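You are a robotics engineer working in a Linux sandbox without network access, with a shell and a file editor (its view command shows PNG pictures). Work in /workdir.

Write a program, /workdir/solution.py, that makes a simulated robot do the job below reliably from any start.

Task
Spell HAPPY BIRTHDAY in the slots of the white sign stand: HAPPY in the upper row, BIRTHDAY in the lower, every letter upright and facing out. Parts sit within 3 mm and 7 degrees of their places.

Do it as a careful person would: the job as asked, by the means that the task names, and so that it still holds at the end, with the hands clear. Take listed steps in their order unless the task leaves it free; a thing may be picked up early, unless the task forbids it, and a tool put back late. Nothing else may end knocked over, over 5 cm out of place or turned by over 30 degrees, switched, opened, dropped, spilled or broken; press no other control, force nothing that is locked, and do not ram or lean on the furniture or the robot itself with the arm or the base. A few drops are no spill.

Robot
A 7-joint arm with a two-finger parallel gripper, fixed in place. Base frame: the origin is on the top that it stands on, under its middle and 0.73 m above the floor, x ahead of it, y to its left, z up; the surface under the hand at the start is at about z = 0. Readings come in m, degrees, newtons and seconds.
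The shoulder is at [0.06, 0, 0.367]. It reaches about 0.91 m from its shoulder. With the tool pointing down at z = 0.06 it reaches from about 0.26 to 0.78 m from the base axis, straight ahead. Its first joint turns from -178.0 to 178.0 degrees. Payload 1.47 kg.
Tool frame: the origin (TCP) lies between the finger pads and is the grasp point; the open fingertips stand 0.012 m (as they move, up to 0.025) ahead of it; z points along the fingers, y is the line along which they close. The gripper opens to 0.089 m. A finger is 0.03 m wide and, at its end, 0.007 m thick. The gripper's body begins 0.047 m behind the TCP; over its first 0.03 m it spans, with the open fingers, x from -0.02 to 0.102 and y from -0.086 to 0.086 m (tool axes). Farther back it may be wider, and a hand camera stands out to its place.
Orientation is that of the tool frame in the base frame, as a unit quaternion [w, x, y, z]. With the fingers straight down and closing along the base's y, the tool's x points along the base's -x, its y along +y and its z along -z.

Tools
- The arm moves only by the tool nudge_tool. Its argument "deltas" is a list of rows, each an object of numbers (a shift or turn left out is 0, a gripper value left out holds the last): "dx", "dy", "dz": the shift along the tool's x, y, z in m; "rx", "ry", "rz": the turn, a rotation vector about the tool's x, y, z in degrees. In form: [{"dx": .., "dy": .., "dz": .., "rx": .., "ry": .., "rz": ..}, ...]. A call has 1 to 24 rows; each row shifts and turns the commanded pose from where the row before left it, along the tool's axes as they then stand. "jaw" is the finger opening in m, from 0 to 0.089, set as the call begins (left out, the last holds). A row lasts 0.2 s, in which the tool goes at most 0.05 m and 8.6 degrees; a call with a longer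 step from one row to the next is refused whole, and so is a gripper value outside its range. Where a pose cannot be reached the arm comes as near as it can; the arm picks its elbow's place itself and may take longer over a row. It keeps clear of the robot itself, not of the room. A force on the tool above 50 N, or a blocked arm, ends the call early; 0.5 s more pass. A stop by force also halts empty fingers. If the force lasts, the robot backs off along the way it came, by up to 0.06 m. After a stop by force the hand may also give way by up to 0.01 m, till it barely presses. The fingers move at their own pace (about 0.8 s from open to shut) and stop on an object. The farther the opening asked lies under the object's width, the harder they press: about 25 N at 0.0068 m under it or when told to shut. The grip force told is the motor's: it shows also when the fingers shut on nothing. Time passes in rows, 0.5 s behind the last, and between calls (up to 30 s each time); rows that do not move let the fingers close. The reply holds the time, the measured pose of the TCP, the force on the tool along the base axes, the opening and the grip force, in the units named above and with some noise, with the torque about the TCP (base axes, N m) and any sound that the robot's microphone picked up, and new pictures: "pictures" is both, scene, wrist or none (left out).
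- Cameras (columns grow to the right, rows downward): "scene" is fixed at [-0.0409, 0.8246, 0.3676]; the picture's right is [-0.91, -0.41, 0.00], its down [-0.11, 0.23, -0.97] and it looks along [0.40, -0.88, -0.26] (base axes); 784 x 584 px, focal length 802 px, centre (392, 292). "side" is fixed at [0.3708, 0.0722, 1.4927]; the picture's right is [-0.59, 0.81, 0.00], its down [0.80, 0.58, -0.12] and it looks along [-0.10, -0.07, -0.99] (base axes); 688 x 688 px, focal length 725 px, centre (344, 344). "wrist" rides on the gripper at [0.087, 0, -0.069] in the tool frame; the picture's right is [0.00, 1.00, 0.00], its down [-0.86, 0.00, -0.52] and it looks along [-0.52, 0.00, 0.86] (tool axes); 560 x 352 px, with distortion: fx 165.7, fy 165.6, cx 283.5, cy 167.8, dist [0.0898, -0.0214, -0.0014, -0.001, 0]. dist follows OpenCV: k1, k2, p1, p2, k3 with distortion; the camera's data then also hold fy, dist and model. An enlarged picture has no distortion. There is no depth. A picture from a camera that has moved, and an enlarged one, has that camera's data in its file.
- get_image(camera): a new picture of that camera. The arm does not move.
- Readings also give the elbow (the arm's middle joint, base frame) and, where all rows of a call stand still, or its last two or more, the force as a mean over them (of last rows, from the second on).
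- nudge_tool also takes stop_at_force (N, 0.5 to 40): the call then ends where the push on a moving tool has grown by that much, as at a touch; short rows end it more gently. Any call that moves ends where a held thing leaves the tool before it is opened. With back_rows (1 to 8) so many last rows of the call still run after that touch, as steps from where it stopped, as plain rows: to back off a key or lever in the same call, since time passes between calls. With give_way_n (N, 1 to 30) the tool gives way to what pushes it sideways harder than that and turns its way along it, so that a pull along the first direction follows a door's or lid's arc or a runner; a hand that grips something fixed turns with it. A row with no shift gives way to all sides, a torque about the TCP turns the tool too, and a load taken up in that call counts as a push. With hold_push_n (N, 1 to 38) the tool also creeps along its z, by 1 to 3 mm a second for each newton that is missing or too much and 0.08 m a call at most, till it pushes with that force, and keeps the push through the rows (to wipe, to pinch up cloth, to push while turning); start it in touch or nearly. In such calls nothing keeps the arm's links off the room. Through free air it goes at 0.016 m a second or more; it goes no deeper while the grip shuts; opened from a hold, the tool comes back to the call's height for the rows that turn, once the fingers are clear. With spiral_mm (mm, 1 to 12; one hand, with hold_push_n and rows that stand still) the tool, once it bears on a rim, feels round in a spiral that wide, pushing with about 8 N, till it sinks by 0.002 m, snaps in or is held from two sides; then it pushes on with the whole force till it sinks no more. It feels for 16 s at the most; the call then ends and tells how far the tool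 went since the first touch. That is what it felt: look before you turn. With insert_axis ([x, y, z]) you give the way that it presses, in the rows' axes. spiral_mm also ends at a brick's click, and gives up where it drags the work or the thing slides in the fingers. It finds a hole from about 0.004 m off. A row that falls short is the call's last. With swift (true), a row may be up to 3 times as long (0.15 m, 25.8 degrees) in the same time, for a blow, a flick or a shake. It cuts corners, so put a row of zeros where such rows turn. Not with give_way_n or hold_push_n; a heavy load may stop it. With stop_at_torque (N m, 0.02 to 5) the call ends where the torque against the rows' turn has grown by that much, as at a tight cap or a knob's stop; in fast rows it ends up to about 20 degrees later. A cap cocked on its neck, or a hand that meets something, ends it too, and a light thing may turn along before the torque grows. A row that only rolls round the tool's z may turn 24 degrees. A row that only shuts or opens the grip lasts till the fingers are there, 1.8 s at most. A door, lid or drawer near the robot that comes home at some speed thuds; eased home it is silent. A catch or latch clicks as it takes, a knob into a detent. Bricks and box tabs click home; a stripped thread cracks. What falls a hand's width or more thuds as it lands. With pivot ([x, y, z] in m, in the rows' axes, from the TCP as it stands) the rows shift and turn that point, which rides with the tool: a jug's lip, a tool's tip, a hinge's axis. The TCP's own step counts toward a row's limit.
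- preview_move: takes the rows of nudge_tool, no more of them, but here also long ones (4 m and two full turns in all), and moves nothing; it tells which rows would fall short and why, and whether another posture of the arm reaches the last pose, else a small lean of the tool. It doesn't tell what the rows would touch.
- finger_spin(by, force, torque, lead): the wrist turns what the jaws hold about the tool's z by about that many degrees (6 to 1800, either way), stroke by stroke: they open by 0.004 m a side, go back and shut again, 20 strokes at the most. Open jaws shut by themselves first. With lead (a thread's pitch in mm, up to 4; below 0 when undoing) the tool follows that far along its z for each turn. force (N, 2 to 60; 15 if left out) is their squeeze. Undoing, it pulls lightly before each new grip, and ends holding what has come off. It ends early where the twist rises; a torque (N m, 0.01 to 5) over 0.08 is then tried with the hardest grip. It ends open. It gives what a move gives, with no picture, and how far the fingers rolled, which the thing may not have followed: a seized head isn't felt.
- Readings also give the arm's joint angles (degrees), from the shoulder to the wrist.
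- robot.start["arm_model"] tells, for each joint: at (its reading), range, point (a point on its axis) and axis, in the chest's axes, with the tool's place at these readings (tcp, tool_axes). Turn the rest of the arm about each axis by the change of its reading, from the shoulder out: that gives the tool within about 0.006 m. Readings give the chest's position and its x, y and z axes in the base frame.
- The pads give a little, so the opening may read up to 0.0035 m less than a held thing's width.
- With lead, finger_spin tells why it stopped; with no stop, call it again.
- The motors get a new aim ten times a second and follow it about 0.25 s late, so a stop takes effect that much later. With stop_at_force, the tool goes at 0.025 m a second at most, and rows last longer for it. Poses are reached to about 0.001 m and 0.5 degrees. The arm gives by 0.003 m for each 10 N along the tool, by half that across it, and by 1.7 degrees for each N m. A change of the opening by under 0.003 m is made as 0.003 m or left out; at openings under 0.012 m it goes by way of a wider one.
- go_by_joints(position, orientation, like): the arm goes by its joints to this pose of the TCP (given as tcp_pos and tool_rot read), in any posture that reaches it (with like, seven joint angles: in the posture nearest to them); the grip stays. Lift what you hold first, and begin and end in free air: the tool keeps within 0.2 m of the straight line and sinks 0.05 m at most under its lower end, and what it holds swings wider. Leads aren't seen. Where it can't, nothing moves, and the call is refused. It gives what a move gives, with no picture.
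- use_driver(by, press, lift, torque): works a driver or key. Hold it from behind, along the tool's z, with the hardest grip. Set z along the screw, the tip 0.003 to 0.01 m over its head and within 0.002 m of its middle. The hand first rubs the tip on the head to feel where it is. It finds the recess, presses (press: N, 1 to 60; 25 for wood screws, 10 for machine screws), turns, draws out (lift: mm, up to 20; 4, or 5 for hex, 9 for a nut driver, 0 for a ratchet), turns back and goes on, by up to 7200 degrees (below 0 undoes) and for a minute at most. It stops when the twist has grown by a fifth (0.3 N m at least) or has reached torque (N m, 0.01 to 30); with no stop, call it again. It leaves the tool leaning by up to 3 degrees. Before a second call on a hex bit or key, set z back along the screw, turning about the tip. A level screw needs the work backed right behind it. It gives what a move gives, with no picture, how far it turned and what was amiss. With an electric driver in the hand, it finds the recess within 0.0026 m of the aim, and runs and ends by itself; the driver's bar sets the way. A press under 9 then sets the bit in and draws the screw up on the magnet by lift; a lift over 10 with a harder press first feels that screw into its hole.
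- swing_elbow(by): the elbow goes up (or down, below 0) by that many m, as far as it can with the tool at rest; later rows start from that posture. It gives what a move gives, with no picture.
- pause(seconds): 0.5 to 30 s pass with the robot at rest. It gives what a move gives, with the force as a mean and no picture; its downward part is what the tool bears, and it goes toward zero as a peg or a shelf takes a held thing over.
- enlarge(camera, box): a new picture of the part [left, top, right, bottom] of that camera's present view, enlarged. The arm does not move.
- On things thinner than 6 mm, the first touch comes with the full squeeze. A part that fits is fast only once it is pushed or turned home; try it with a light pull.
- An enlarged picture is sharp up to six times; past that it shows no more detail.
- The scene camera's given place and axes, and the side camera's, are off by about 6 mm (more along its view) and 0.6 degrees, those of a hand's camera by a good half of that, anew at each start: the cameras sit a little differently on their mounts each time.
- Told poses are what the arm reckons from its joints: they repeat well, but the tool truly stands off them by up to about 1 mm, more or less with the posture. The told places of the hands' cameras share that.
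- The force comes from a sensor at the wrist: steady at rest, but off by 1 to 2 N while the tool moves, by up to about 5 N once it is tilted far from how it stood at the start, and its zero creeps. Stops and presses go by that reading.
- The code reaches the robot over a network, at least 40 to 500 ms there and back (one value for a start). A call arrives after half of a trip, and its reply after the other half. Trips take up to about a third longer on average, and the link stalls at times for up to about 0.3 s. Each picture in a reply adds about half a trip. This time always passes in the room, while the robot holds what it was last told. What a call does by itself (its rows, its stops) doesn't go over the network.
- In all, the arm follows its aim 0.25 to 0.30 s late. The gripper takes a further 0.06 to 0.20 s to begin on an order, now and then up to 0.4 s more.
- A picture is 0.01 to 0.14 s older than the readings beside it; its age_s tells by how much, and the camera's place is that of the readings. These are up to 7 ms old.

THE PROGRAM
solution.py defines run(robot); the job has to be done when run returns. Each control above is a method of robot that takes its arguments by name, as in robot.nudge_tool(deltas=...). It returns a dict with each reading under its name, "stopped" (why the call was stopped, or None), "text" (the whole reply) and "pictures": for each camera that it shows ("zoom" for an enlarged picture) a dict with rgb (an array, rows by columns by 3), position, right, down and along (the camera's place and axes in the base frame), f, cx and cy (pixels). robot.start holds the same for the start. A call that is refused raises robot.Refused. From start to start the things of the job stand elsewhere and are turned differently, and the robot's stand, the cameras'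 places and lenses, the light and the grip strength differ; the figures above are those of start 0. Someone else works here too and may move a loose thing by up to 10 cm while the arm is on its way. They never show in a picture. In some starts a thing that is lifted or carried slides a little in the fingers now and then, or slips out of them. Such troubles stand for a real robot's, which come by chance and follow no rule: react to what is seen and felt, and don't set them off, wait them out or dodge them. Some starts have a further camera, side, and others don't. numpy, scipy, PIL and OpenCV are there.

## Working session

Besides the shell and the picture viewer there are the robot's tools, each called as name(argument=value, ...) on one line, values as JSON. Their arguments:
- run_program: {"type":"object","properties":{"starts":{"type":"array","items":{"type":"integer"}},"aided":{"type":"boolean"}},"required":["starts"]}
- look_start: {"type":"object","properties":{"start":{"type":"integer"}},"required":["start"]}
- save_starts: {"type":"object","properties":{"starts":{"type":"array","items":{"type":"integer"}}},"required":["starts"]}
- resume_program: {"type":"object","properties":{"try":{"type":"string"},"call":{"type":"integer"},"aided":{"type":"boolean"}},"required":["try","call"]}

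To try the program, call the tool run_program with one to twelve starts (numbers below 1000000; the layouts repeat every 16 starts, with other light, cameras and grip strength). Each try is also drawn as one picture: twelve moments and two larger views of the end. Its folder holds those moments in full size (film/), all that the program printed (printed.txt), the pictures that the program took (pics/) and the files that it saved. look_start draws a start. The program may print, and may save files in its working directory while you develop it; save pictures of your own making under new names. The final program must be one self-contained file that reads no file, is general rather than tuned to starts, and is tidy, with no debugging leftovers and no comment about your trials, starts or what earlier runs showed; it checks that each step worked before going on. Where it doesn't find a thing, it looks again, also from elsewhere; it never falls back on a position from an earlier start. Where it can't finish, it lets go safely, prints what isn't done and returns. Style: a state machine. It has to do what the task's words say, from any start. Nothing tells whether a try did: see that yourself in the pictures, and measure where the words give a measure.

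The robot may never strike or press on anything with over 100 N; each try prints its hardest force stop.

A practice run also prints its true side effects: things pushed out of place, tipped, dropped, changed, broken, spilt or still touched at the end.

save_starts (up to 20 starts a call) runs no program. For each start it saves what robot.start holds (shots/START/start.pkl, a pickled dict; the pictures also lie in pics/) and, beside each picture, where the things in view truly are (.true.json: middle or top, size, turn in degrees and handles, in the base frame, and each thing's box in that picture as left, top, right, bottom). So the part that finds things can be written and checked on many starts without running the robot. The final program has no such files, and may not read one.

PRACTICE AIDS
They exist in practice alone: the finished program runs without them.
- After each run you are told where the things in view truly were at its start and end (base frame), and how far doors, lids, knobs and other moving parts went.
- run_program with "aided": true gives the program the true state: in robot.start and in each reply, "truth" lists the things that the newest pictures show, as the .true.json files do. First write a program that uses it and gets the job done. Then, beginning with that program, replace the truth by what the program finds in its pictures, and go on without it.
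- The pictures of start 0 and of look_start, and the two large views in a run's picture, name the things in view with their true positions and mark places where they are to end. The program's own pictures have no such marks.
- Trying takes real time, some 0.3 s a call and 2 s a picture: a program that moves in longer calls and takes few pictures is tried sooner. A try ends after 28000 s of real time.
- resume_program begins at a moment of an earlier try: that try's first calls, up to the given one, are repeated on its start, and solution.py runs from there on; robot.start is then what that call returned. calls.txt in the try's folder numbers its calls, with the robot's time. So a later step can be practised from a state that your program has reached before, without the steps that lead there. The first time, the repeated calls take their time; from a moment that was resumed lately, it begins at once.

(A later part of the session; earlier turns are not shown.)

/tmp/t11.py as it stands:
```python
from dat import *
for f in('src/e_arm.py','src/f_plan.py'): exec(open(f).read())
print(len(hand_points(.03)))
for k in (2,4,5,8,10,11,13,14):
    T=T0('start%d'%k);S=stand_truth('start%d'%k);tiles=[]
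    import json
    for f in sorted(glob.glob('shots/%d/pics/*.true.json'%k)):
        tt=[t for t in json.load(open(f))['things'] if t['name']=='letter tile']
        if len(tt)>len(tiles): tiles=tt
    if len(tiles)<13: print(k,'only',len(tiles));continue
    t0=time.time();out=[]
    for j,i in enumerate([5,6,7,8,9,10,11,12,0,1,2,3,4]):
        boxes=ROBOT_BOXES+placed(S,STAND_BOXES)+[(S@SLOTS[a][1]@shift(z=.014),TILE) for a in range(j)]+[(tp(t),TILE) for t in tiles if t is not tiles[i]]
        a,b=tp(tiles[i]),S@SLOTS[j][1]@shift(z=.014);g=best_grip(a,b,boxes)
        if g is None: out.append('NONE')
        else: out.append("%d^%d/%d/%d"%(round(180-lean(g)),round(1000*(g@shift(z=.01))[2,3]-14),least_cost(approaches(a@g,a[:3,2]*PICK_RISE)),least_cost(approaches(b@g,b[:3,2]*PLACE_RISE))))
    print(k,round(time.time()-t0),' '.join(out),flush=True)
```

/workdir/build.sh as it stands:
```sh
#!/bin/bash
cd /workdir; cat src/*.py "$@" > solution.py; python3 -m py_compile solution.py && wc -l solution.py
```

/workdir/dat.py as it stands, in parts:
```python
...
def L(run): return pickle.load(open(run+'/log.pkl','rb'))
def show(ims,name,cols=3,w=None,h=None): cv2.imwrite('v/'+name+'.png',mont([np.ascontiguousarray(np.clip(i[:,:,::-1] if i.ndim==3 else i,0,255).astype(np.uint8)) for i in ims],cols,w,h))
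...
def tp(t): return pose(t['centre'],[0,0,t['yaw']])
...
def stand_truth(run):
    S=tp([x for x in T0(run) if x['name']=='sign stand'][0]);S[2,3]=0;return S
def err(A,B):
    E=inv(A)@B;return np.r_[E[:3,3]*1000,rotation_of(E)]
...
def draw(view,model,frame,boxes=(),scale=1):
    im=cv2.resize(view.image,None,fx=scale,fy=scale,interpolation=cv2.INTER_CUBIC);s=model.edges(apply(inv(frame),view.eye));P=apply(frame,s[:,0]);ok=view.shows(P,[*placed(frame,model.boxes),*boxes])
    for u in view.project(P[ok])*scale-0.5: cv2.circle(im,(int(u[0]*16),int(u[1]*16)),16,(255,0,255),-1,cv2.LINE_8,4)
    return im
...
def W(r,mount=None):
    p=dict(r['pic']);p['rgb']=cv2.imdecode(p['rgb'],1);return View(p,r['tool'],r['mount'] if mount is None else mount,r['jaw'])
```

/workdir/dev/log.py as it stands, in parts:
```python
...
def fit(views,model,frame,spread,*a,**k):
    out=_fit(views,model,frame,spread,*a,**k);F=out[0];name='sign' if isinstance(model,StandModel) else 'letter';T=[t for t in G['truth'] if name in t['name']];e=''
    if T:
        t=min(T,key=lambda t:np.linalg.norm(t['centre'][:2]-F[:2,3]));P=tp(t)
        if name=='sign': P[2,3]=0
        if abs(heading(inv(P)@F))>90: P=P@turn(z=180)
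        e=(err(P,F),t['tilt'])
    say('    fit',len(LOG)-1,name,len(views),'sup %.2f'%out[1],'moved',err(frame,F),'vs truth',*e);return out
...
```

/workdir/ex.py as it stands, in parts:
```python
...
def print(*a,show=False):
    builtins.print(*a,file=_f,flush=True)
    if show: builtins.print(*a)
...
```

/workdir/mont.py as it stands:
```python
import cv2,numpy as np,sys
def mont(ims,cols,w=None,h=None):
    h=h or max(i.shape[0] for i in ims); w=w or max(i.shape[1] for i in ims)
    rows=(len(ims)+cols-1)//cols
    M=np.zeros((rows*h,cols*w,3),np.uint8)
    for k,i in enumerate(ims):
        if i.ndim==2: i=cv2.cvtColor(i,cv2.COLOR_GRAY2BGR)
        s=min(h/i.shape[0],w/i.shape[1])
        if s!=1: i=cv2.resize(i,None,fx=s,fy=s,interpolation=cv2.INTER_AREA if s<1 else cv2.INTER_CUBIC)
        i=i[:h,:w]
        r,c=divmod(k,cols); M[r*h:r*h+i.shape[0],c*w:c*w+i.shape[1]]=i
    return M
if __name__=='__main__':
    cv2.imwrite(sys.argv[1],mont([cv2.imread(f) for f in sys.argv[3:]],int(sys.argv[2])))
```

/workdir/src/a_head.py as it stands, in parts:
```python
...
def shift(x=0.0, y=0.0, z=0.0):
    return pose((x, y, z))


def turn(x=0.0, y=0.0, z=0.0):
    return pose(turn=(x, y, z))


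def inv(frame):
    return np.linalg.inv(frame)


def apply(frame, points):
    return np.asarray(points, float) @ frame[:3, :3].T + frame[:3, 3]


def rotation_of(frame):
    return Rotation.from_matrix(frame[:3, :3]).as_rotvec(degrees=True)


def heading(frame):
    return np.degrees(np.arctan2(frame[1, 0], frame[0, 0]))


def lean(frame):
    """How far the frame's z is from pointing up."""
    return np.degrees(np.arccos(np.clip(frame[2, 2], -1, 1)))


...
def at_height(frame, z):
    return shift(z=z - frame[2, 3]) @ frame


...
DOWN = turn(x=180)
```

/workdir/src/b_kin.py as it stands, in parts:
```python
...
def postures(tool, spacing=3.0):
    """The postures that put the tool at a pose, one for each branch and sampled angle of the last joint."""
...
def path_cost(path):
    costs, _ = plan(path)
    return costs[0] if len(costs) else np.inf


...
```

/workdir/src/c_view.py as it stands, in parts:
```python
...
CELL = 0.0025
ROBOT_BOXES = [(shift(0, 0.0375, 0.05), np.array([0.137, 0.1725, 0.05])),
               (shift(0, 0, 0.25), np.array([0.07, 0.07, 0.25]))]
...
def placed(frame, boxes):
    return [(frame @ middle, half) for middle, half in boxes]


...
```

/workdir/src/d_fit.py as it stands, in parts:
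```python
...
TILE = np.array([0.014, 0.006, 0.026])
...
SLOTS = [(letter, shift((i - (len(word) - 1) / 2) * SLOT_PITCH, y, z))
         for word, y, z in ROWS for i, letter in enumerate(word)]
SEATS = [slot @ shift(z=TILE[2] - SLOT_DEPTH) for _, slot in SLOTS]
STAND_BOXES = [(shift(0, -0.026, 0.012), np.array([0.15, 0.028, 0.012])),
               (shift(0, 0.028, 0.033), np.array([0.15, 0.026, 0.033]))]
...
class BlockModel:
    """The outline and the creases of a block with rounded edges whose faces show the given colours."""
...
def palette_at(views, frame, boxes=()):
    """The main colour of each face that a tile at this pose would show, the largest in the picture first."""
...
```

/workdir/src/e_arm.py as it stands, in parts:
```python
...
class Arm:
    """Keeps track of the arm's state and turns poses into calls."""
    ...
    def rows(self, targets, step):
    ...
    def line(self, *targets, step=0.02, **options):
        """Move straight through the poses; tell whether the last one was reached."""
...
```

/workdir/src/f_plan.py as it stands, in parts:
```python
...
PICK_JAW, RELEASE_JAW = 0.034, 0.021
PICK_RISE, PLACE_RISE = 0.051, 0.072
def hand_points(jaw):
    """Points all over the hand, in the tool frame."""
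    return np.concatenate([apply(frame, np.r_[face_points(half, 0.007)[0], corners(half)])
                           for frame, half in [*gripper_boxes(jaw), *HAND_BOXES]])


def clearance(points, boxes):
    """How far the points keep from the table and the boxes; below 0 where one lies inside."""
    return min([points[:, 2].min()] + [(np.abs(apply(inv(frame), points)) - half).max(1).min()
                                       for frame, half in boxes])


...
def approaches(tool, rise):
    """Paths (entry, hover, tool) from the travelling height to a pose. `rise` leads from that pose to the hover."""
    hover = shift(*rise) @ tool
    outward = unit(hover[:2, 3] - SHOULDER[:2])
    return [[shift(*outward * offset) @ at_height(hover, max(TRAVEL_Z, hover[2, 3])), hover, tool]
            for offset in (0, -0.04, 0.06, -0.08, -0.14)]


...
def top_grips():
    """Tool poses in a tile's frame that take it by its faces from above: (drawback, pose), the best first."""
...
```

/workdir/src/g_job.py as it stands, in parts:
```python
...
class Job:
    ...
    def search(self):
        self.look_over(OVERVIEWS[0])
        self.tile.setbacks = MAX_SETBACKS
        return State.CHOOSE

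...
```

```bash
cd /workdir && cat > dev/p1.py <<'EOF'

def run(robot):
    import re
    np.set_printoptions(suppress=True,precision=4,linewidth=200)
    robot.start["pictures"]=robot.get_image(camera="wrist")["pictures"];arm=Arm(robot)
    arm.line(shift(z=.06)@arm.tool)
    for y,yaw,tilt in((.19,90,0),(.19,90,-9),(.19,90,9),(.23,90,0),(.16,90,0),(.19,60,0),(.19,20,0)):
        out=[]
        for x in(.155,.165,.172,.179,.186,.193,.2,.21):
            T=shift(x,y,.03)@turn(z=yaw)@DOWN@turn(y=tilt);rows=arm.rows([at_height(T,.13)],.05)[:20]
            a=arm.aim;arm.aim=at_height(T,.13);rows+=arm.rows([T],.2) if 0 else [dict(zip(('dx','dy','dz'),map(float,T[:3,:3].T@[0,0,-.1])))];arm.aim=a
            t=robot.preview_move(deltas=rows)['text'];m=re.search(r'row (\d+): (.*?); short by ([\d.]+)',t)
            if m and int(m[1])==len(rows):
                z=.03+float(m[3]);out.append('%d:%d%s(%d)'%(x*1000,z*1000,'' if 'body' in m[2] else '?',1000*clearance(apply(at_height(T,z),hand_points(.012)),ROBOT_BOXES)))
            else: out.append('%d:%s'%(x*1000,'early' if m else 'ok'))
        print(y,yaw,tilt,*out)
EOF
./build.sh dev/p1.py
```

```text
1206 solution.py
```

resume_program(try="runs/015_start8", call=217)

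```text
start 8: the program ran to its end; ended at 424 s after 58 calls; force stops 0; side effects: sign tile11 is still touched; picture: runs/018_start8/film.png
truly, at the start (base frame, m): sign stand middle [0.214, 0.275, 0.033], turned -93.0 degrees; letter tile middle [0.295, -0.068, 0.035], turned -91.0 degrees; letter tile middle [0.29, 0.506, 0.035], turned -89.0 degrees; letter tile middle [0.395, 0.694, 0.035], turned 91.0 degrees; letter tile middle [0.406, -0.008, 0.035], turned -91.0 degrees; letter tile middle [0.298, 0.056, 0.035], turned -91.0 degrees; letter tile middle [0.404, -0.132, 0.035], turned -91.0 degrees; letter tile middle [0.286, 0.63, 0.035], turned -89.0 degrees; letter tile middle [0.398, 0.57, 0.035], turned -89.0 degrees; letter tile middle [0.285, 0.692, 0.035], turned 91.0 degrees; letter tile middle [0.399, 0.508, 0.035], turned -89.0 degrees; letter tile middle [0.405, -0.07, 0.035], turned -91.0 degrees; letter tile middle [0.294, -0.13, 0.035], turned -91.0 degrees; letter tile middle [0.396, 0.632, 0.035], turned -89.0 degrees; favour jar lid middle [0.565, 0.35, 0.081], turned 90.0 degrees; favour jar middle [0.565, 0.35, 0.043], turned 90.0 degrees
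truly, at the end (base frame, m): sign stand middle [0.214, 0.275, 0.033], turned -93.0 degrees; letter tile middle [0.182, 0.259, 0.038], turned -94.0 degrees; letter tile middle [0.29, 0.506, 0.035], turned -89.0 degrees; letter tile middle [0.395, 0.694, 0.035], turned 91.0 degrees; letter tile middle [0.406, -0.008, 0.035], turned -91.0 degrees; letter tile middle [0.298, 0.056, 0.035], turned -91.0 degrees; letter tile middle [0.189, 0.399, 0.038], turned -93.0 degrees; letter tile middle [0.187, 0.364, 0.038], turned -93.0 degrees; letter tile middle [0.186, 0.329, 0.038], turned -93.0 degrees; letter tile middle [0.184, 0.294, 0.038], turned -94.0 degrees; letter tile middle [0.4, 0.508, 0.035], turned -89.0 degrees; letter tile middle [0.181, 0.224, 0.038], turned -93.0 degrees; letter tile middle [0.179, 0.189, 0.112], turned -94.0 degrees; letter tile middle [0.397, 0.632, 0.035], turned -89.0 degrees; spare letter middle [0.296, -0.006, 0.035], turned -91.0 degrees; spare letter middle [0.408, 0.053, 0.035], turned -91.0 degrees
0.19 90 0 155:123(3) 165:81(-4) 172:75(0) 179:73(-1) 186:70(-3) 193:68(4) 200:ok 210:ok
0.19 90 -9 155:123(3) 165:82(-3) 172:76(-1) 179:73(-3) 186:72(-1) 193:69(4) 200:ok 210:ok
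0.19 90 9 155:123(3) 165:82(-6) 172:76(-1) 179:73(-4) 186:82?(5) 193:82?(5) 200:ok 210:ok
0.23 90 0 155:89(5) 165:59(4) 172:59(4) 179:56(2) 186:49(-5) 193:ok 200:ok 210:ok
0.16 90 0 155:early 165:80(-5) 172:75(0) 179:73(-1) 186:70(-3) 193:67(4) 200:ok 210:ok
0.19 60 0 155:130(5) 165:83(-2) 172:74(-1) 179:71(-3) 186:69(-3) 193:ok 200:ok 210:ok
0.19 20 0 155:130(5) 165:59(3) 172:34(-7) 179:ok 186:ok 193:ok 200:ok 210:ok
```

```bash
cd /workdir && sed -i 's/shift(0, 0.0375, 0.05), np.array(\[0.137, 0.1725, 0.05\])/shift(0, 0.0375, 0.0485), np.array([0.137, 0.1725, 0.0485])/' src/c_view.py && sed -i 's/for k in (2,4,5,8,10,11,13,14)/for k in (4,5,8,11)/' /tmp/t11.py && python3 - < /tmp/t11.py; python3 - <<'EOF'
from dat import *
for k in range(16):
    S=stand_truth('start%d'%k);P=np.array([(S@s)[:2,3] for s in SEATS]);d=np.linalg.norm(np.maximum(np.abs(P-[0,.0375])-[.137,.1725],0),axis=1);print(k,S[:2,3],round(heading(S)),'min plate dist',round(d.min(),3),d.argmin(),end=' | ' if k%2==0 else '\n')
EOF
./build.sh dev/log.py
```

```text
2400
4 18 8^0/7/66 0^13/8/86 0^13/6/83 16^0/13/39 8^0/20/19 0^0/3/29 0^0/3/7 0^0/5/6 8^0/4/40 8^0/51/23 0^0/5/26 0^0/3/7 0^0/4/6
5 5 0^0/5/7 0^0/6/5 0^0/3/5 0^0/8/6 0^0/3/6 0^0/5/7 0^13/12/17 0^13/3/83 0^0/12/4 0^0/3/4 16^0/7/9 0^0/5/6 0^0/8/6
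8 5 0^0/5/21 0^0/4/14 0^0/2/8 8^0/9/9 0^0/3/7 8^0/17/24 0^13/8/76 NONE 0^0/12/4 0^0/3/5 16^0/7/20 0^0/5/6 0^0/12/7
11 6 0^0/5/4 0^0/6/5 0^0/3/5 0^0/8/6 0^0/3/7 16^0/20/19 0^13/7/51 0^13/3/84 0^0/8/4 0^0/3/5 16^0/7/8 0^0/5/6 0^0/8/7
0 [ 0.36 -0.07] 56 min plate dist 0.164 8 | 1 [0.43 0.05] -58 min plate dist 0.205 0
2 [ 0.31 -0.07] -8 min plate dist 0.048 0 | 3 [ 0.29 -0.17] -89 min plate dist 0.121 0
4 [ 0.22 -0.17] -94 min plate dist 0.054 3 | 5 [0.22 0.29] -90 min plate dist 0.056 6
6 [ 0.33 -0.07] -95 min plate dist 0.156 6 | 7 [ 0.24 -0.22] -95 min plate dist 0.079 1
8 [0.21 0.28] -93 min plate dist 0.04 7 | 9 [ 0.38 -0.25] 9 min plate dist 0.193 8
10 [ 0.26 -0.3 ] -28 min plate dist 0.13 8 | 11 [0.21 0.28] -86 min plate dist 0.052 5
12 [ 0.27 -0.22] -95 min plate dist 0.112 1 | 13 [ 0.25 -0.12] -87 min plate dist 0.072 0
14 [ 0.28 -0.22] 21 min plate dist 0.111 8 | 15 [0.35 0.08] 136 min plate dist 0.143 12
1240 solution.py
```

```bash
cd /workdir && cat > /tmp/t12.py <<'EOF'
from dat import *
S=stand_truth('start8');b=S@SEATS[7];print(b[:3,3])
boxes=placed(S,STAND_BOXES)+[(S@SEATS[6],TILE)]
for d,g in top_grips():
    if abs((g@shift(z=.01))[0,3])<1e-6 and (g@shift(z=.01))[2,3]>.025:
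        P=apply(b@g,hand_points(RELEASE_JAW));print(int(d),round(heading(b@g)),round((b@g)[2,0],2),round(clearance(P,ROBOT_BOXES)*1000,1),round(clearance(P,boxes)*1000,1),[len(postures(shift(z=z)@b@g)) for z in(0,.04,.072)],[round(min(999,path_cost(p))) for p in approaches(b@g,b[:3,2]*PLACE_RISE)])
EOF
python3 - < /tmp/t12.py
```

```text
[0.18 0.15 0.04]
130 -93 0.0 0.4 6.0 [162, 117, 120] [99, 150, 86, 285, 999]
130 87 0.0 0.4 6.0 [160, 110, 114] [99, 133, 85, 175, 999]
154 -93 0.14 0.6 5.4 [161, 150, 159] [73, 134, 65, 274, 563]
154 87 0.14 0.2 4.5 [181, 115, 100] [68, 82, 70, 211, 999]
154 -93 -0.14 0.2 4.5 [189, 123, 108] [68, 110, 70, 232, 999]
154 87 -0.14 0.6 5.4 [161, 150, 163] [66, 108, 66, 178, 534]
178 -93 0.28 -2.2 5.1 [159, 143, 150] [64, 66, 57, 238, 500]
178 87 0.28 -2.2 4.5 [147, 119, 106] [105, 157, 106, 999, 999]
178 -93 -0.28 -2.2 4.5 [155, 127, 114] [82, 131, 82, 363, 999]
178 87 -0.28 -2.2 5.1 [161, 143, 150] [14, 23, 14, 117, 500]
202 -93 0.41 -5.8 5.1 [156, 155, 155] [56, 65, 55, 135, 527]
202 87 0.41 -5.8 4.5 [120, 98, 97] [138, 212, 136, 506, 999]
202 -93 -0.41 -5.8 4.5 [118, 106, 105] [128, 212, 128, 506, 999]
202 87 -0.41 -5.8 5.1 [156, 156, 155] [13, 12, 13, 30, 339]
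226 -93 0.53 -10.0 5.4 [154, 162, 160] [55, 59, 54, 118, 398]
226 87 0.53 -10.0 4.5 [120, 98, 90] [178, 288, 175, 486, 999]
226 -93 -0.53 -10.0 4.5 [118, 98, 94] [178, 288, 175, 486, 999]
226 87 -0.53 -10.0 5.4 [156, 163, 161] [13, 11, 13, 12, 205]
```

```bash
cd /workdir && sed -i 's/shift(0, 0.0375, 0.0485), np.array(\[0.137, 0.1725, 0.0485\])/shift(0, 0.0375, 0.047), np.array([0.14, 0.175, 0.047])/' src/c_view.py && sed -i 's/for k in (4,5,8,11)/for k in (2,4,8)/' /tmp/t11.py && python3 - < /tmp/t11.py; ./build.sh dev/log.py
```

```text
2400
2 13 8^0/5/84 0^0/7/90 8^0/17/16 0^0/6/13 0^0/5/7 0^0/3/6 0^0/3/5 0^0/5/5 0^0/3/82 8^0/51/8 0^0/4/8 0^0/3/6 0^0/4/5
4 20 8^13/7/60 0^13/8/86 0^13/6/83 16^0/13/39 8^0/20/19 0^0/3/29 0^0/3/7 0^0/5/6 8^0/4/40 8^0/51/23 0^0/5/26 0^0/3/7 0^0/4/6
8 5 0^0/5/21 0^0/4/14 0^0/2/8 8^0/9/9 0^0/3/7 8^0/17/24 NONE NONE 0^0/12/4 0^0/3/5 16^0/7/20 0^0/5/6 0^0/12/7
1240 solution.py
```

run_program(starts=[8,4,10,15], aided=true)

```text
start 8: the program ran to its end; ended at 251 s after 137 calls; force stops 0; side effects: none; picture: runs/019_start8/film.png
truly, at the start (base frame, m): sign stand middle [0.214, 0.275, 0.033], turned -93.0 degrees; letter tile middle [0.295, -0.068, 0.035], turned -91.0 degrees; letter tile middle [0.29, 0.506, 0.035], turned -89.0 degrees; letter tile middle [0.395, 0.694, 0.035], turned 91.0 degrees; letter tile middle [0.406, -0.008, 0.035], turned -91.0 degrees; letter tile middle [0.298, 0.056, 0.035], turned -91.0 degrees; letter tile middle [0.404, -0.132, 0.035], turned -91.0 degrees; letter tile middle [0.286, 0.63, 0.035], turned -89.0 degrees; letter tile middle [0.398, 0.57, 0.035], turned -89.0 degrees; letter tile middle [0.285, 0.692, 0.035], turned 91.0 degrees; letter tile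 middle [0.399, 0.508, 0.035], turned -89.0 degrees; letter tile middle [0.405, -0.07, 0.035], turned -91.0 degrees; letter tile middle [0.294, -0.13, 0.035], turned -91.0 degrees; letter tile middle [0.396, 0.632, 0.035], turned -89.0 degrees; favour jar lid middle [0.565, 0.35, 0.081], turned 90.0 degrees; favour jar middle [0.565, 0.35, 0.043], turned 90.0 degrees
truly, at the end (base frame, m): sign stand middle [0.214, 0.275, 0.033], turned -93.0 degrees; letter tile middle [0.182, 0.259, 0.038], turned -93.0 degrees; letter tile middle [0.29, 0.506, 0.035], turned -89.0 degrees; letter tile middle [0.395, 0.694, 0.035], turned 91.0 degrees; letter tile middle [0.406, -0.009, 0.035], turned -91.0 degrees; letter tile middle [0.298, 0.056, 0.035], turned -91.0 degrees; letter tile middle [0.189, 0.399, 0.038], turned -93.0 degrees; letter tile middle [0.187, 0.364, 0.038], turned -93.0 degrees; letter tile middle [0.186, 0.329, 0.038], turned -93.0 degrees; letter tile middle [0.184, 0.294, 0.038], turned -93.0 degrees; letter tile middle [0.399, 0.508, 0.035], turned -89.0 degrees; letter tile middle [0.18, 0.224, 0.038], turned -93.0 degrees; letter tile middle [0.294, -0.13, 0.035], turned -91.0 degrees; letter tile middle [0.396, 0.632, 0.035], turned -89.0 degrees; spare letter middle [0.296, -0.006, 0.035], turned -91.0 degrees; spare letter middle [0.407, 0.053, 0.035], turned -91.0 degrees
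  !! 137 pick 6 Setback the tile cannot be reached [0.18 0.23 0.19]
setback the tile cannot be reached
end 137 250.4 6 []

start 4: the program ran to its end; ended at 312 s after 184 calls; force stops 0; side effects: sign tile7 is still touched; sign tile8 is still touched; picture: runs/019_start4/film.png
truly, at the start (base frame, m): sign stand middle [0.219, -0.168, 0.033], turned -94.0 degrees; letter tile middle [0.31, -0.515, 0.035], turned -91.0 degrees; letter tile middle [0.265, 0.047, 0.035], turned -90.0 degrees; letter tile middle [0.375, 0.233, 0.035], turned 90.0 degrees; letter tile middle [0.42, -0.454, 0.035], turned -91.0 degrees; letter tile middle [0.311, -0.391, 0.035], turned -91.0 degrees; letter tile middle [0.419, -0.578, 0.035], turned -91.0 degrees; letter tile middle [0.265, 0.171, 0.035], turned -90.0 degrees; letter tile middle [0.375, 0.109, 0.035], turned -90.0 degrees; letter tile middle [0.265, 0.233, 0.035], turned 90.0 degrees; letter tile middle [0.375, 0.047, 0.035], turned -90.0 degrees; letter tile middle [0.42, -0.516, 0.035], turned -91.0 degrees; letter tile middle [0.309, -0.577, 0.035], turned -91.0 degrees; letter tile middle [0.375, 0.171, 0.035], turned -90.0 degrees; spare letter middle [0.421, -0.392, 0.035], turned -91.0 degrees; spare letter middle [0.31, -0.453, 0.035], turned -91.0 degrees
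truly, at the end (base frame, m): sign stand middle [0.219, -0.168, 0.033], turned -94.0 degrees; letter tile middle [0.31, -0.515, 0.035], turned -91.0 degrees; letter tile middle [0.265, 0.047, 0.035], turned -90.0 degrees; letter tile middle [0.375, 0.233, 0.035], turned 90.0 degrees; letter tile middle [0.42, -0.454, 0.035], turned -91.0 degrees; letter tile middle [0.311, -0.391, 0.035], turned -91.0 degrees; letter tile middle [0.195, -0.041, 0.04], turned -94.0 degrees; letter tile middle [0.195, -0.073, 0.043], turned -93.0 degrees; letter tile middle [0.19, -0.108, 0.134], turned -95.0 degrees; letter tile middle [0.187, -0.148, 0.111], turned -94.0 degrees; letter tile middle [0.375, 0.047, 0.035], turned -90.0 degrees; letter tile middle [0.42, -0.516, 0.035], turned -91.0 degrees; letter tile middle [0.309, -0.577, 0.035], turned -91.0 degrees; letter tile middle [0.375, 0.171, 0.035], turned -90.0 degrees; spare letter middle [0.265, 0.109, 0.035], turned -90.0 degrees; spare letter middle [0.31, -0.453, 0.035], turned -91.0 degrees
  !! 184 insert 3 Setback the tile does not go in [ 0.19 -0.15  0.13]
setback the tile does not go in
end 184 311.5 3 []

start 10: the program ran to its end; ended at 562 s after 372 calls; force stops 0; side effects: none; picture: runs/019_start10/film.png
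truly, at the start (base frame, m): sign stand middle [0.261, -0.3, 0.033], turned -28.0 degrees; letter tile middle [0.282, -0.625, 0.035], turned -113.0 degrees; letter tile middle [0.324, -0.112, 0.037], turned -82.0 degrees; letter tile middle [0.408, 0.087, 0.04], turned 98.0 degrees; letter tile middle [0.407, -0.611, 0.035], turned -113.0 degrees; letter tile middle [0.33, -0.511, 0.035], turned -113.0 degrees; letter tile middle [0.359, -0.725, 0.035], turned -113.0 degrees; letter tile middle [0.307, 0.011, 0.037], turned -82.0 degrees; letter tile middle [0.424, -0.036, 0.04], turned -82.0 degrees; letter tile middle [0.299, 0.073, 0.037], turned 98.0 degrees; letter tile middle [0.433, -0.097, 0.04], turned -82.0 degrees; letter tile middle [0.383, -0.668, 0.035], turned -113.0 degrees; letter tile middle [0.258, -0.682, 0.035], turned -113.0 degrees; letter tile middle [0.416, 0.026, 0.04], turned -82.0 degrees; spare letter middle [0.306, -0.568, 0.035], turned -113.0 degrees; spare letter middle [0.431, -0.553, 0.035], turned -113.0 degrees
truly, at the end (base frame, m): sign stand middle [0.261, -0.3, 0.033], turned -28.0 degrees; letter tile middle [0.212, -0.24, 0.08], turned -28.0 degrees; letter tile middle [0.324, -0.368, 0.038], turned -27.0 degrees; letter tile middle [0.275, -0.273, 0.08], turned -27.0 degrees; letter tile middle [0.306, -0.289, 0.08], turned -27.0 degrees; letter tile middle [0.337, -0.305, 0.08], turned -27.0 degrees; letter tile middle [0.138, -0.27, 0.038], turned -28.0 degrees; letter tile middle [0.169, -0.286, 0.038], turned -28.0 degrees; letter tile middle [0.2, -0.303, 0.038], turned -27.0 degrees; letter tile middle [0.231, -0.319, 0.038], turned -27.0 degrees; letter tile middle [0.262, -0.335, 0.038], turned -27.0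 degrees; letter tile middle [0.293, -0.351, 0.038], turned -27.0 degrees; letter tile middle [0.244, -0.257, 0.08], turned -27.0 degrees; letter tile middle [0.355, -0.384, 0.038], turned -28.0 degrees; spare letter middle [0.306, -0.568, 0.035], turned -113.0 degrees; spare letter middle [0.431, -0.553, 0.035], turned -113.0 degrees
end 372 562.3 13 []

start 15: the program ran to its end; ended at 547 s after 276 calls; force stops 0; side effects: none; picture: runs/019_start15/film.png
truly, at the start (base frame, m): sign stand middle [0.351, 0.078, 0.033], turned 136.0 degrees; letter tile middle [0.287, -0.256, 0.035], turned -91.0 degrees; letter tile middle [0.28, 0.287, 0.035], turned -91.0 degrees; letter tile middle [0.394, 0.47, 0.035], turned 89.0 degrees; letter tile middle [0.398, -0.196, 0.035], turned -91.0 degrees; letter tile middle [0.29, -0.132, 0.035], turned -91.0 degrees; letter tile middle [0.396, -0.32, 0.035], turned -91.0 degrees; letter tile middle [0.283, 0.411, 0.035], turned -91.0 degrees; letter tile middle [0.391, 0.346, 0.035], turned -91.0 degrees; letter tile middle [0.284, 0.473, 0.035], turned 89.0 degrees; letter tile middle [0.39, 0.284, 0.035], turned -91.0 degrees; letter tile middle [0.397, -0.258, 0.035], turned -91.0 degrees; letter tile middle [0.286, -0.318, 0.035], turned -91.0 degrees; letter tile middle [0.393, 0.408, 0.035], turned -91.0 degrees; spare letter middle [0.281, 0.349, 0.035], turned -91.0 degrees; left letter board middle [0.362, 0.378, 0.01], turned -91.0 degrees
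truly, at the end (base frame, m): sign stand middle [0.351, 0.078, 0.033], turned 136.0 degrees; letter tile middle [0.38, 0.007, 0.08], turned 136.0 degrees; letter tile middle [0.31, 0.161, 0.038], turned 136.0 degrees; letter tile middle [0.33, 0.057, 0.08], turned 136.0 degrees; letter tile middle [0.305, 0.08, 0.08], turned 136.0 degrees; letter tile middle [0.29, -0.131, 0.033], turned -42.0 degrees; letter tile middle [0.46, 0.014, 0.038], turned 136.0 degrees; letter tile middle [0.436, 0.039, 0.038], turned 136.0 degrees; letter tile middle [0.41, 0.063, 0.038], turned 136.0 degrees; letter tile middle [0.385, 0.087, 0.038], turned 136.0 degrees; letter tile middle [0.36, 0.112, 0.038], turned 136.0 degrees; letter tile middle [0.335, 0.137, 0.038], turned 136.0 degrees; letter tile middle [0.356, 0.032, 0.08], turned 136.0 degrees; letter tile middle [0.285, 0.185, 0.038], turned 136.0 degrees; favour jar lid middle [0.565, 0.15, 0.081], turned 90.0 degrees; spare letter middle [0.282, 0.349, 0.035], turned -91.0 degrees
  !! 262 carry 12 Dropped  [ 0.29 -0.13  0.19]
end 276 546.6 12 [8]
```

```bash
cd /workdir && sed -n '/PICK 0/,/INSERT 3/p' runs/019_start4/log.txt | sed 's/stopped in row \([0-9]*\): the force on the tool changed.*got/FORCE@\1/' | cut -c1-150 | head -70
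```

```text
38 t 81.4 PICK 0 [-66.  18.  -4. 118.  23.  41.  93.]
    fit 16 letter 1 sup 0.94 moved [-0.3  0.8  0.  -0.1 -0.4  0.5] vs truth [-0.6  0.4 -0.   0.1 -0.6  0.1] 0
44 t 99.0 CARRY 0 [ -60.   62.   -0.   43.    5.   82. -149.]
48 t 108.7 INSERT 0 [ -45.   -7.    8.  163. -165.  -30.   43.]
    fit 17 letter 1 sup 1.00 moved [ 0.1  0.4 -1.1  0.2  0.7 -0.1] vs truth [ 0.7  0.3 -0.1 -0.   0.7 -0.2] 1
    fit 18 sign 1 sup 0.91 moved [ 0.3 -0.7 -0.1 -0.1 -0.   0. ] vs truth [ 0.1 -0.8 -0.1 -0.1 -0.   0.1] 0
    52 nudge_tool None [0.1951, -0.0449, 0.0828] F [-0.2, -0.1, -0.2] T [0.02, -0.03, 0.0] 0.0119
    53 nudge_tool None [0.1951, -0.0451, 0.0769] F [-0.1, -0.2, -0.1] T [0.03, -0.02, 0.0] 0.0119
55 t 118.9 CHECK 0 [ -42.   -8.    7.  163. -166.  -30.   46.]
    fit 19 letter 1 sup 0.91 moved [ 0.3 -0.4 -0.6  0.1  0.8 -0.1] vs truth [-0.   0.2 -0.6  0.1  0.8 -0. ] 0
57 t 120.2 CHOOSE 0 [ -43.  -16.    7.  161. -167.  -40.   47.]
57 t 120.2 PICK 1 [ -43.  -16.    7.  161. -167.  -40.   47.]
    fit 20 letter 1 sup 0.91 moved [-0.1  0.4  0.5  0.5 -1.4 -0.4] vs truth [-0.4  0.4  0.3  0.1 -1.4 -0.7] 0
65 t 138.7 CARRY 1 [ 39. -27.   1. 167.   1.  40. -51.]
72 t 151.7 INSERT 1 [  68.   30. -119.  168. -134.  -37.    0.]
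    fit 21 letter 1 sup 1.00 moved [ 0.3  0.5 -0.3  0.5  0.9 -0.2] vs truth [ 0.3  0.2 -0.   0.7  0.9 -0.1] 1
    fit 22 sign 1 sup 1.00 moved [ 0.7  0.8  0.2  0.1 -0.  -0. ] vs truth [ 0.8  0.1  0.2  0.1 -0.   0. ] 0
    76 nudge_tool None [0.1934, -0.0784, 0.0828] F [0.0, -0.2, 0.0] T [0.02, 0.0, 0.01] 0.0119
    77 nudge_tool None [0.1939, -0.0788, 0.0764] F [0.0, 0.1, -0.1] T [0.02, -0.03, 0.01] 0.0119
79 t 161.6 CHECK 1 [  73.   28. -120.  167. -138.  -36.    7.]
    fit 23 letter 1 sup 1.00 moved [ 0.1 -1.   0.7 -2.  -1.4  0.1] vs truth [ 0.4  0.1  0.7 -2.  -1.4  0.2] 0
81 t 162.9 CHOOSE 1 [  77.   38. -130.  165. -141.  -48.    7.]
81 t 162.9 PICK 2 [  77.   38. -130.  165. -141.  -48.    7.]
    fit 24 letter 1 sup 0.98 moved [-0.9  0.3  0.2 -0.8 -1.1 -0.4] vs truth [-0.5  0.4  0.3 -0.  -1.  -0.6] 0
90 t 182.8 CARRY 2 [ 17. -13.   2. 156.   0.  36. -71.]
97 t 195.4 INSERT 2 [  55.   25. -113.  163. -138.  -35.   -3.]
    fit 25 letter 1 sup 1.00 moved [ 1.3  0.2 -2.   0.   2.  -0.2] vs truth [ 1.7  0.5 -1.5 -0.1  2.  -0. ] 1
    fit 26 sign 1 sup 1.00 moved [-0.2 -0.3  0.3 -0.  -0.1 -0. ] vs truth [ 0.6 -0.2  0.3 -0.  -0.1  0. ] 0
    101 nudge_tool None [0.1911, -0.1115, 0.0845] F [0.1, -0.3, 0.2] T [0.0, 0.0, 0.01] 0.0119
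    102 nudge_tool None [0.191, -0.1119, 0.0783] F [0.0, -0.2, 0.1] T [0.03, -0.02, 0.01] 0.0119
104 t 205.4 CHECK 2 [  64.   25. -118.  164. -140.  -34.    3.]
    fit 27 letter 1 sup 1.00 moved [ 0.9 -1.  -0.6 -2.2 -1.9 -0.4] vs truth [ 1.9 -0.5 -0.6 -2.2 -1.9 -0.4] 0
106 t 206.7 CHOOSE 2 [  66.   32. -126.  160. -143.  -46.    2.]
106 t 206.7 PICK 3 [  66.   32. -126.  160. -143.  -46.    2.]
    fit 28 letter 1 sup 0.96 moved [-0.3  0.1  0.2 -0.2  1.9  0.3] vs truth [ 0.  -0.6 -0.1  0.   1.6 -0.5] 0
115 t 225.5 CARRY 3 [ 67.  -7. -13. 148. -13.  53. -26.]
117 t 230.4 INSERT 3 [-60. -18.   4. 172.  16.  41.  24.]
```

```bash
cd /workdir && python3 - <<'EOF'
from dat import *
log=L('runs/019_start4');print([(i,r['tag'],r['place']) for i,r in enumerate(log) if r['tag'] in('check','pick')])
ids=[i for i,r in enumerate(log) if r['tag']=='check'];i=ids[-1]
show([W(log[j]).image for j in(ids[0],ids[1],ids[2]-2,ids[2],i+1,i+2)],'a',3)
EOF
```

```text
[(16, 'pick', np.int64(0)), (19, 'check', np.int64(0)), (20, 'pick', np.int64(1)), (23, 'check', np.int64(1)), (24, 'pick', np.int64(2)), (27, 'check', np.int64(2)), (28, 'pick', np.int64(3))]
```

View /workdir/v/a.png

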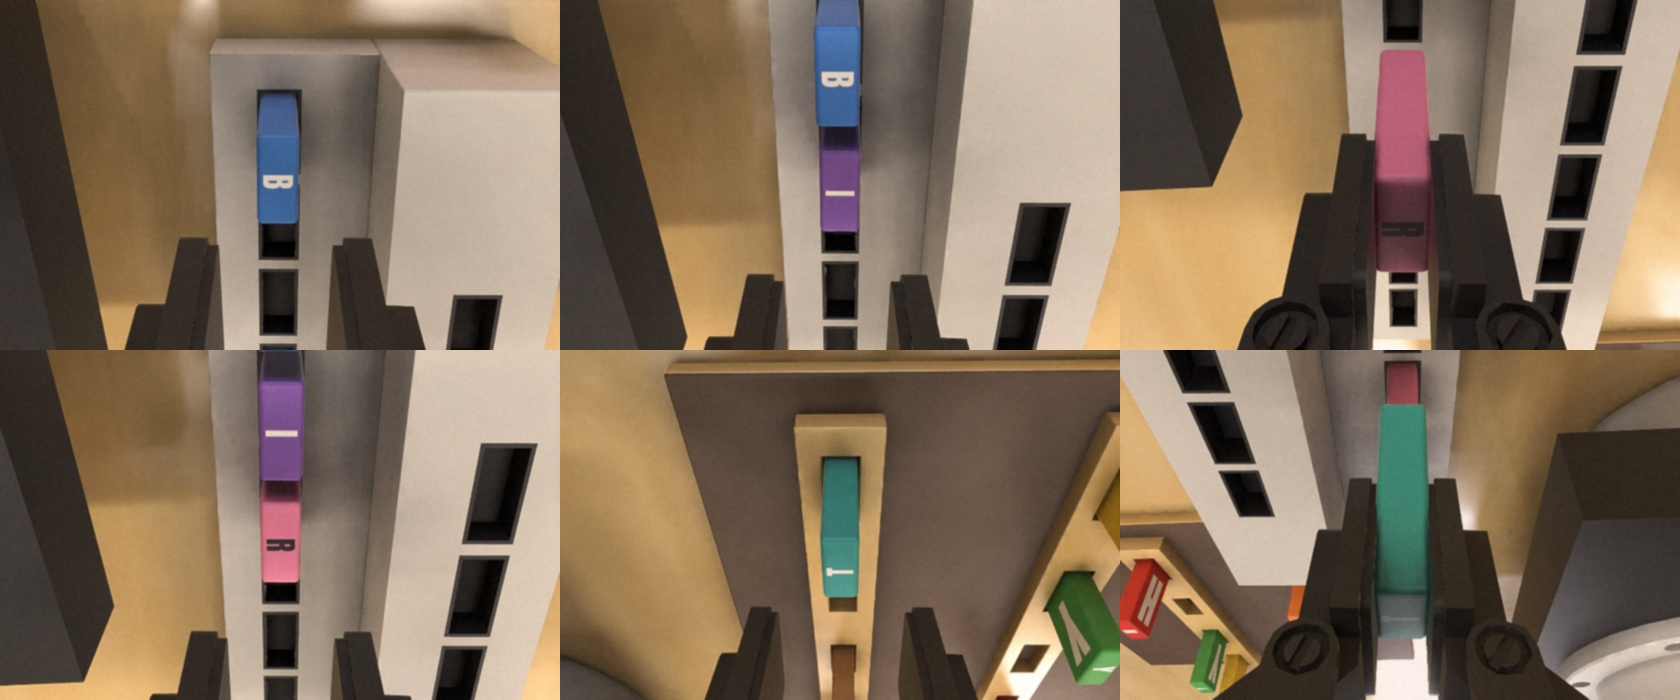

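```bash
cd /workdir && sed -n '/INSERT 3/,$p' runs/019_start4/log.txt | sed 's/stopped in row \([0-9]*\): the force on the tool changed.*got/FORCE@\1/' | cut -c1-150 | head -22; python3 - <<'EOF'
from dat import *
log=L('runs/019_start4');r=log[29];S=r['stand'];g=inv(r['hold']);print(g[:3,3],rotation_of(g),g[:3,2])
P=apply(inv(S)@S@SEATS[3]@g,hand_points(.012));print(clearance(P,[(SEATS[2],TILE)]))
show([W(log[j]).image for j in(30,32,34,36,38,len(log)-1)],'a',3,w=420,h=262)
EOF
```

```text
117 t 230.4 INSERT 3 [-60. -18.   4. 172.  16.  41.  24.]
    fit 29 letter 1 sup 1.00 moved [ 0.2 -0.5  0.1 -0.3 -0.8 -0.1] vs truth [ 0.3 -0.6  0.3 -0.4 -1.  -0.2] 2
    fit 30 sign 1 sup 1.00 moved [ 0.3 -0.3  0.8 -0.1 -0.  -0. ] vs truth [ 0.9 -0.5  0.8 -0.1 -0.  -0. ] 0
    121 nudge_tool FORCE@8 [0.1887, -0.1521, 0.0723] F [-0.1, 0.0, 0.1] T [0.05, -0.03, 0.0] 0.0119
    fit 31 letter 1 sup 0.72 moved [ 4.9 -0.2  4.   0.2  4.2 -0.1] vs truth [ 4.9 -0.7  3.7 -0.1  4.3 -0.2] 1
    fit 32 sign 1 sup 1.00 moved [-1.  -0.5 -0.3 -0.1  0.1  0. ] vs truth [-0.1 -1.  -0.3 -0.1  0.1  0. ] 0
    125 nudge_tool FORCE@6 [0.189, -0.146, 0.0837] F [0.1, -0.4, 0.0] T [0.04, 0.01, 0.01] 0.0119
    fit 33 letter 1 sup 1.00 moved [-4.2  0.2 -4.2  0.  -4.   0.1] vs truth [ 0.1 -0.1  0.2 -0.4 -4.1 -0.6] 5
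    fit 34 sign 1 sup 1.00 moved [-0.   0.2  0.3 -0.1  0.   0.1] vs truth [-0.1 -0.8  0.3 -0.1  0.   0.2] 0
    129 nudge_tool FORCE@6 [0.1896, -0.1501, 0.0815] F [0.1, -0.1, 0.5] T [0.03, -0.01, 0.01] 0.0119
    fit 35 letter 1 sup 0.75 moved [ 4.1 -0.2  3.5  0.3  3.6 -0. ] vs truth [ 4.9  0.1  3.2  0.2  4.  -0.1] 0
    fit 36 sign 1 sup 1.00 moved [ 0.5 -0.1  0.2 -0.2  0.  -0.1] vs truth [ 0.4 -0.9  0.2 -0.2  0.   0.1] 0
    133 nudge_tool FORCE@6 [0.1903, -0.1465, 0.0826] F [0.0, -0.6, -0.3] T [0.02, -0.02, 0.01] 0.0119
    fit 37 letter 1 sup 1.00 moved [-3.9  0.2 -3.9 -0.2 -3.6  0. ] vs truth [ 0.3 -0.  -0.2 -0.6 -3.7 -0.7] 4
    fit 38 sign 1 sup 1.00 moved [-0.1  0.2  0.3 -0.1  0.   0. ] vs truth [ 0.3 -0.7  0.3 -0.1  0.   0.1] 0
    137 nudge_tool FORCE@6 [0.1888, -0.152, 0.0924] F [0.3, -0.3, -0.2] T [0.03, 0.03, 0.01] 0.0119
    fit 39 letter 1 sup 1.00 moved [-0.5  0.  -0.2 -0.2 -0.2  0. ] vs truth [-0.1 -0.3 -0.9 -0.  -0.2  0.2] 1
    fit 40 sign 1 sup 1.00 moved [ 0.3  0.3 -0.1 -0.1  0.  -0.1] vs truth [ 0.6 -0.4 -0.1 -0.1  0.   0. ] 0
    141 nudge_tool FORCE@6 [0.1889, -0.152, 0.0901] F [0.1, -0.4, -0.1] T [0.04, 0.0, 0.01] 0.0125
    fit 41 letter 1 sup 1.00 moved [ 0.2  0.   0.  -0.1  0.  -0. ] vs truth [-0.3 -0.6 -0.3 -0.3  0.2  0.2] 0
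    fit 42 sign 1 sup 1.00 moved [-0.4 -0.6  0.1 -0.1  0.  -0. ] vs truth [ 0.2 -1.   0.1 -0.1  0.   0. ] 0
    145 nudge_tool FORCE@6 [0.1879, -0.1529, 0.0892] F [0.2, -0.2, -0.2] T [0.02, 0.02, 0.02] 0.0125
[0.   0.   0.02] [178.25  -0.   -25.05] [-0.28 -0.   -0.96]
0.002470434132824063
```

View /workdir/v/a.png

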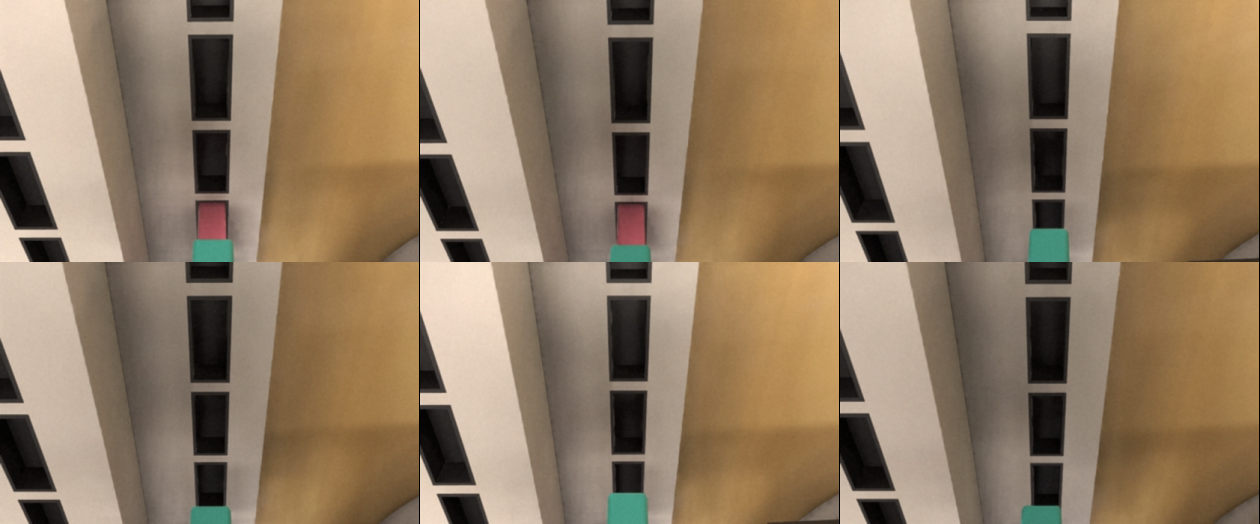

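```bash
cd /workdir
cat > /tmp/t15.py <<'EOF'
from dat import *
ims=[];R=[]
for run in sorted(glob.glob('runs/019_*')):
    log=L(run);last=None
    for i,r in enumerate(log[:-1]):
        if r['tag']=='insert' and log[i+1]['tag']=='insert' and log[i+1]['n']==r['n']+1:
            if last is None or last[0]!=r['place']: last=(r['place'],r['hold'])
            if run.endswith('t4') and i>33: continue
            v=W(r);H=v.tool@last[1];t=min([t for t in r['truth'] if 'letter' in t['name']],key=lambda t:np.linalg.norm(t['centre']-H[:3,3]));out=[]
            for sp in([.001,.0007,.001,.5,1.5,.5],[.004,.0007,.004,.5,4,.5]):
                M=BlockModel(palette_at([v],H)[:3]);F,s,_=fit([v],M,H,sp);out+=[*(H[:3,:3].T@(F[:3,3]-t['centre'])*1000),err(H,F)[4],s]
            R.append(out)
            if abs(out[0]-out[5])>.5 or min(out[4],out[9])<.9: print(run,i,r['place'],np.array(out),H[:3,:3].T@(t['centre']-H[:3,3])*1000);ims.append(draw(v,M,F)[:,150:410])
R=np.array(R);print(len(R),np.median(R,0),R.std(0));show(ims[:10],'a',5)
EOF
python3 - < /tmp/t15.py; grep -c "INSERT" runs/019_start1[05]/log.txt; for s in 8 10 15; do awk '/INSERT/{printf " %s:",$5} /changed by as much/{printf "x"}' runs/019_start$s/log.txt; echo; done
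```

```text
runs/019_start10 95 11 [-1.23  0.73 -1.06  0.25  1.    0.21  0.71 -0.16 -0.49  0.92] [-0.01 -0.28 -0.  ]
runs/019_start15 61 10 [ 0.37  0.02  0.12  0.81  1.   -0.65  0.03 -0.74 -0.88  1.  ] [-0.52  0.45 -0.4 ]
63 [-0.59  0.39 -0.86 -0.5   1.   -0.6   0.39 -0.9  -0.59  1.  ] [0.67 0.51 0.51 1.1  0.02 0.67 0.51 0.51 1.08 0.02]
runs/019_start10/log.txt:13
runs/019_start15/log.txt:12
 0: 1: 2: 3: 4: 5:
 0: 1: 2:xx 3:xx 4:xx 5:xx 6: 7:xx 8:xx 9: 10:xxxxx 11:xxxxx 12:
 0: 1: 2: 3: 4: 5: 6: 7: 8:xx 9: 10: 11:xx
```

View /workdir/v/a.png

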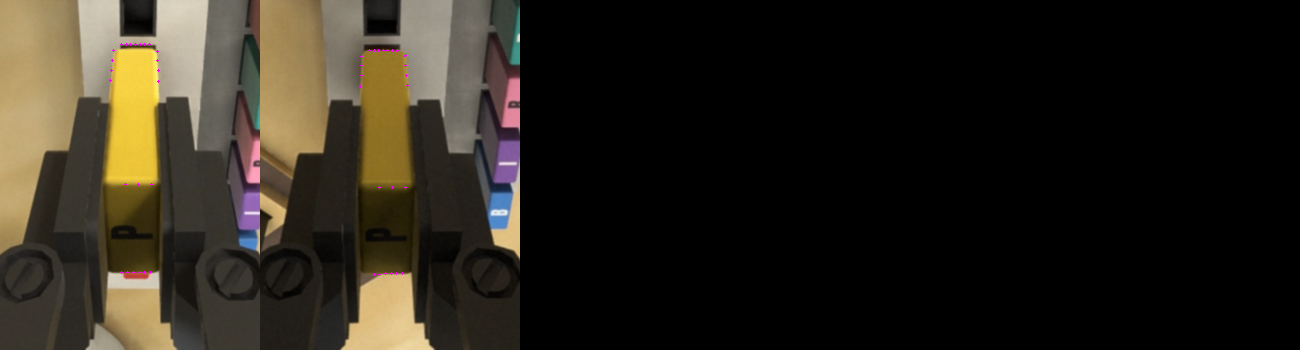

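```bash
cd /workdir && cat > /tmp/t16.py <<'EOF'
from dat import *
import sys
for run in sorted(glob.glob('runs/019_*'))+sorted(glob.glob('runs/015_*')):
    log=L(run);last=None;R=[]
    for i,r in enumerate(log[:-2]):
        if r['tag']=='insert' and log[i+1]['tag']=='insert' and log[i+1]['n']==r['n']+1 and last!=r['place']:
            last=r['place'];v=W(r);H=v.tool@r['hold'];t=min([t for t in r['truth'] if 'letter' in t['name']],key=lambda t:np.linalg.norm(t['centre']-H[:3,3]))
            n=sum(q['tag']=='insert' and q['place']==r['place'] for q in log)//2
            Tt=H.copy();Tt[:3,3]=t['centre'];F=v.tool@log[i+1]['hold'];side=np.sign(H[:3,0]@v.tool[:3,0]);sg=np.array([side,side,1])
            eb=(apply(inv(Tt)@F,[0,0,-.026])-[0,0,-.026])*1000*sg
            St=[tp(x) for x in log[i+1]['truth']+r['truth'] if x['name']=='sign stand'][0];St[2,3]=0;sl=SLOTS[r['place']][1]
            es=err(St@sl,log[i+2]['stand']@sl)[:3]*sg
            R.append([r['place'],side,round(180-lean(v.tool))*np.sign(v.tool[2,0]),n,*eb,err(H,F)[4]*side,*es[:2]])
    R=np.array(R);print(run,'median',np.median(R,0)[4:])
    if run.endswith('10'): print(R)
EOF
python3 - < /tmp/t16.py
```

```text
runs/019_start10 median [-0.18  0.45 -1.01 -0.62 -0.2   0.81]
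[[ 0.    1.   32.    1.    0.37  0.37 -1.33 -1.34 -0.25 -0.4 ]
 [ 1.    1.   -0.    1.    0.3   0.3  -0.98 -1.97 -0.2  -0.01]
 [ 2.    1.   -0.    3.   -0.26  0.72 -1.08 -0.47  0.38  0.09]
 [ 3.    1.    0.    3.    0.25  0.31 -1.01 -1.19  0.11  0.56]
 [ 4.    1.    0.    3.   -0.28  0.5  -1.11 -0.36  0.19  0.85]
 [ 5.    1.    8.    3.   -0.88 -0.24 -1.16 -0.76 -0.09  0.82]
 [ 6.    1.    0.    1.    0.27  0.46 -0.02 -0.83 -0.01  0.96]
 [ 7.    1.    0.    3.   -1.1   0.23 -0.73  0.18 -0.11  1.54]
 [ 8.    1.   -0.    3.    0.7   0.45 -0.67 -2.29 -0.45 -0.03]
 [ 9.    1.    8.    1.   -0.18  0.58 -0.93 -0.58 -0.67  0.16]
 [10.    1.    0.    6.   -0.94  0.63 -1.11 -0.38 -0.5   0.83]
 [11.    1.   -0.    6.    0.12  0.48 -0.37  0.71 -0.28  0.81]
 [12.    1.   -0.    1.   -0.2   0.44 -1.25 -0.62 -0.69  1.  ]]
runs/019_start15 median [-0.03  0.18 -0.44 -1.47 -0.3   0.5 ]
runs/019_start4 median [-0.12 -0.5  -0.05 -0.86 -0.38  0.13]
runs/019_start8 median [-1.04 -0.95 -0.79 -0.28 -0.74 -0.64]
runs/015_start13 median [ 0.23 -0.16 -0.04 -1.52  0.29 -0.72]
runs/015_start8 median [-1.15  1.04  0.48 -1.19 -0.66  0.78]
```

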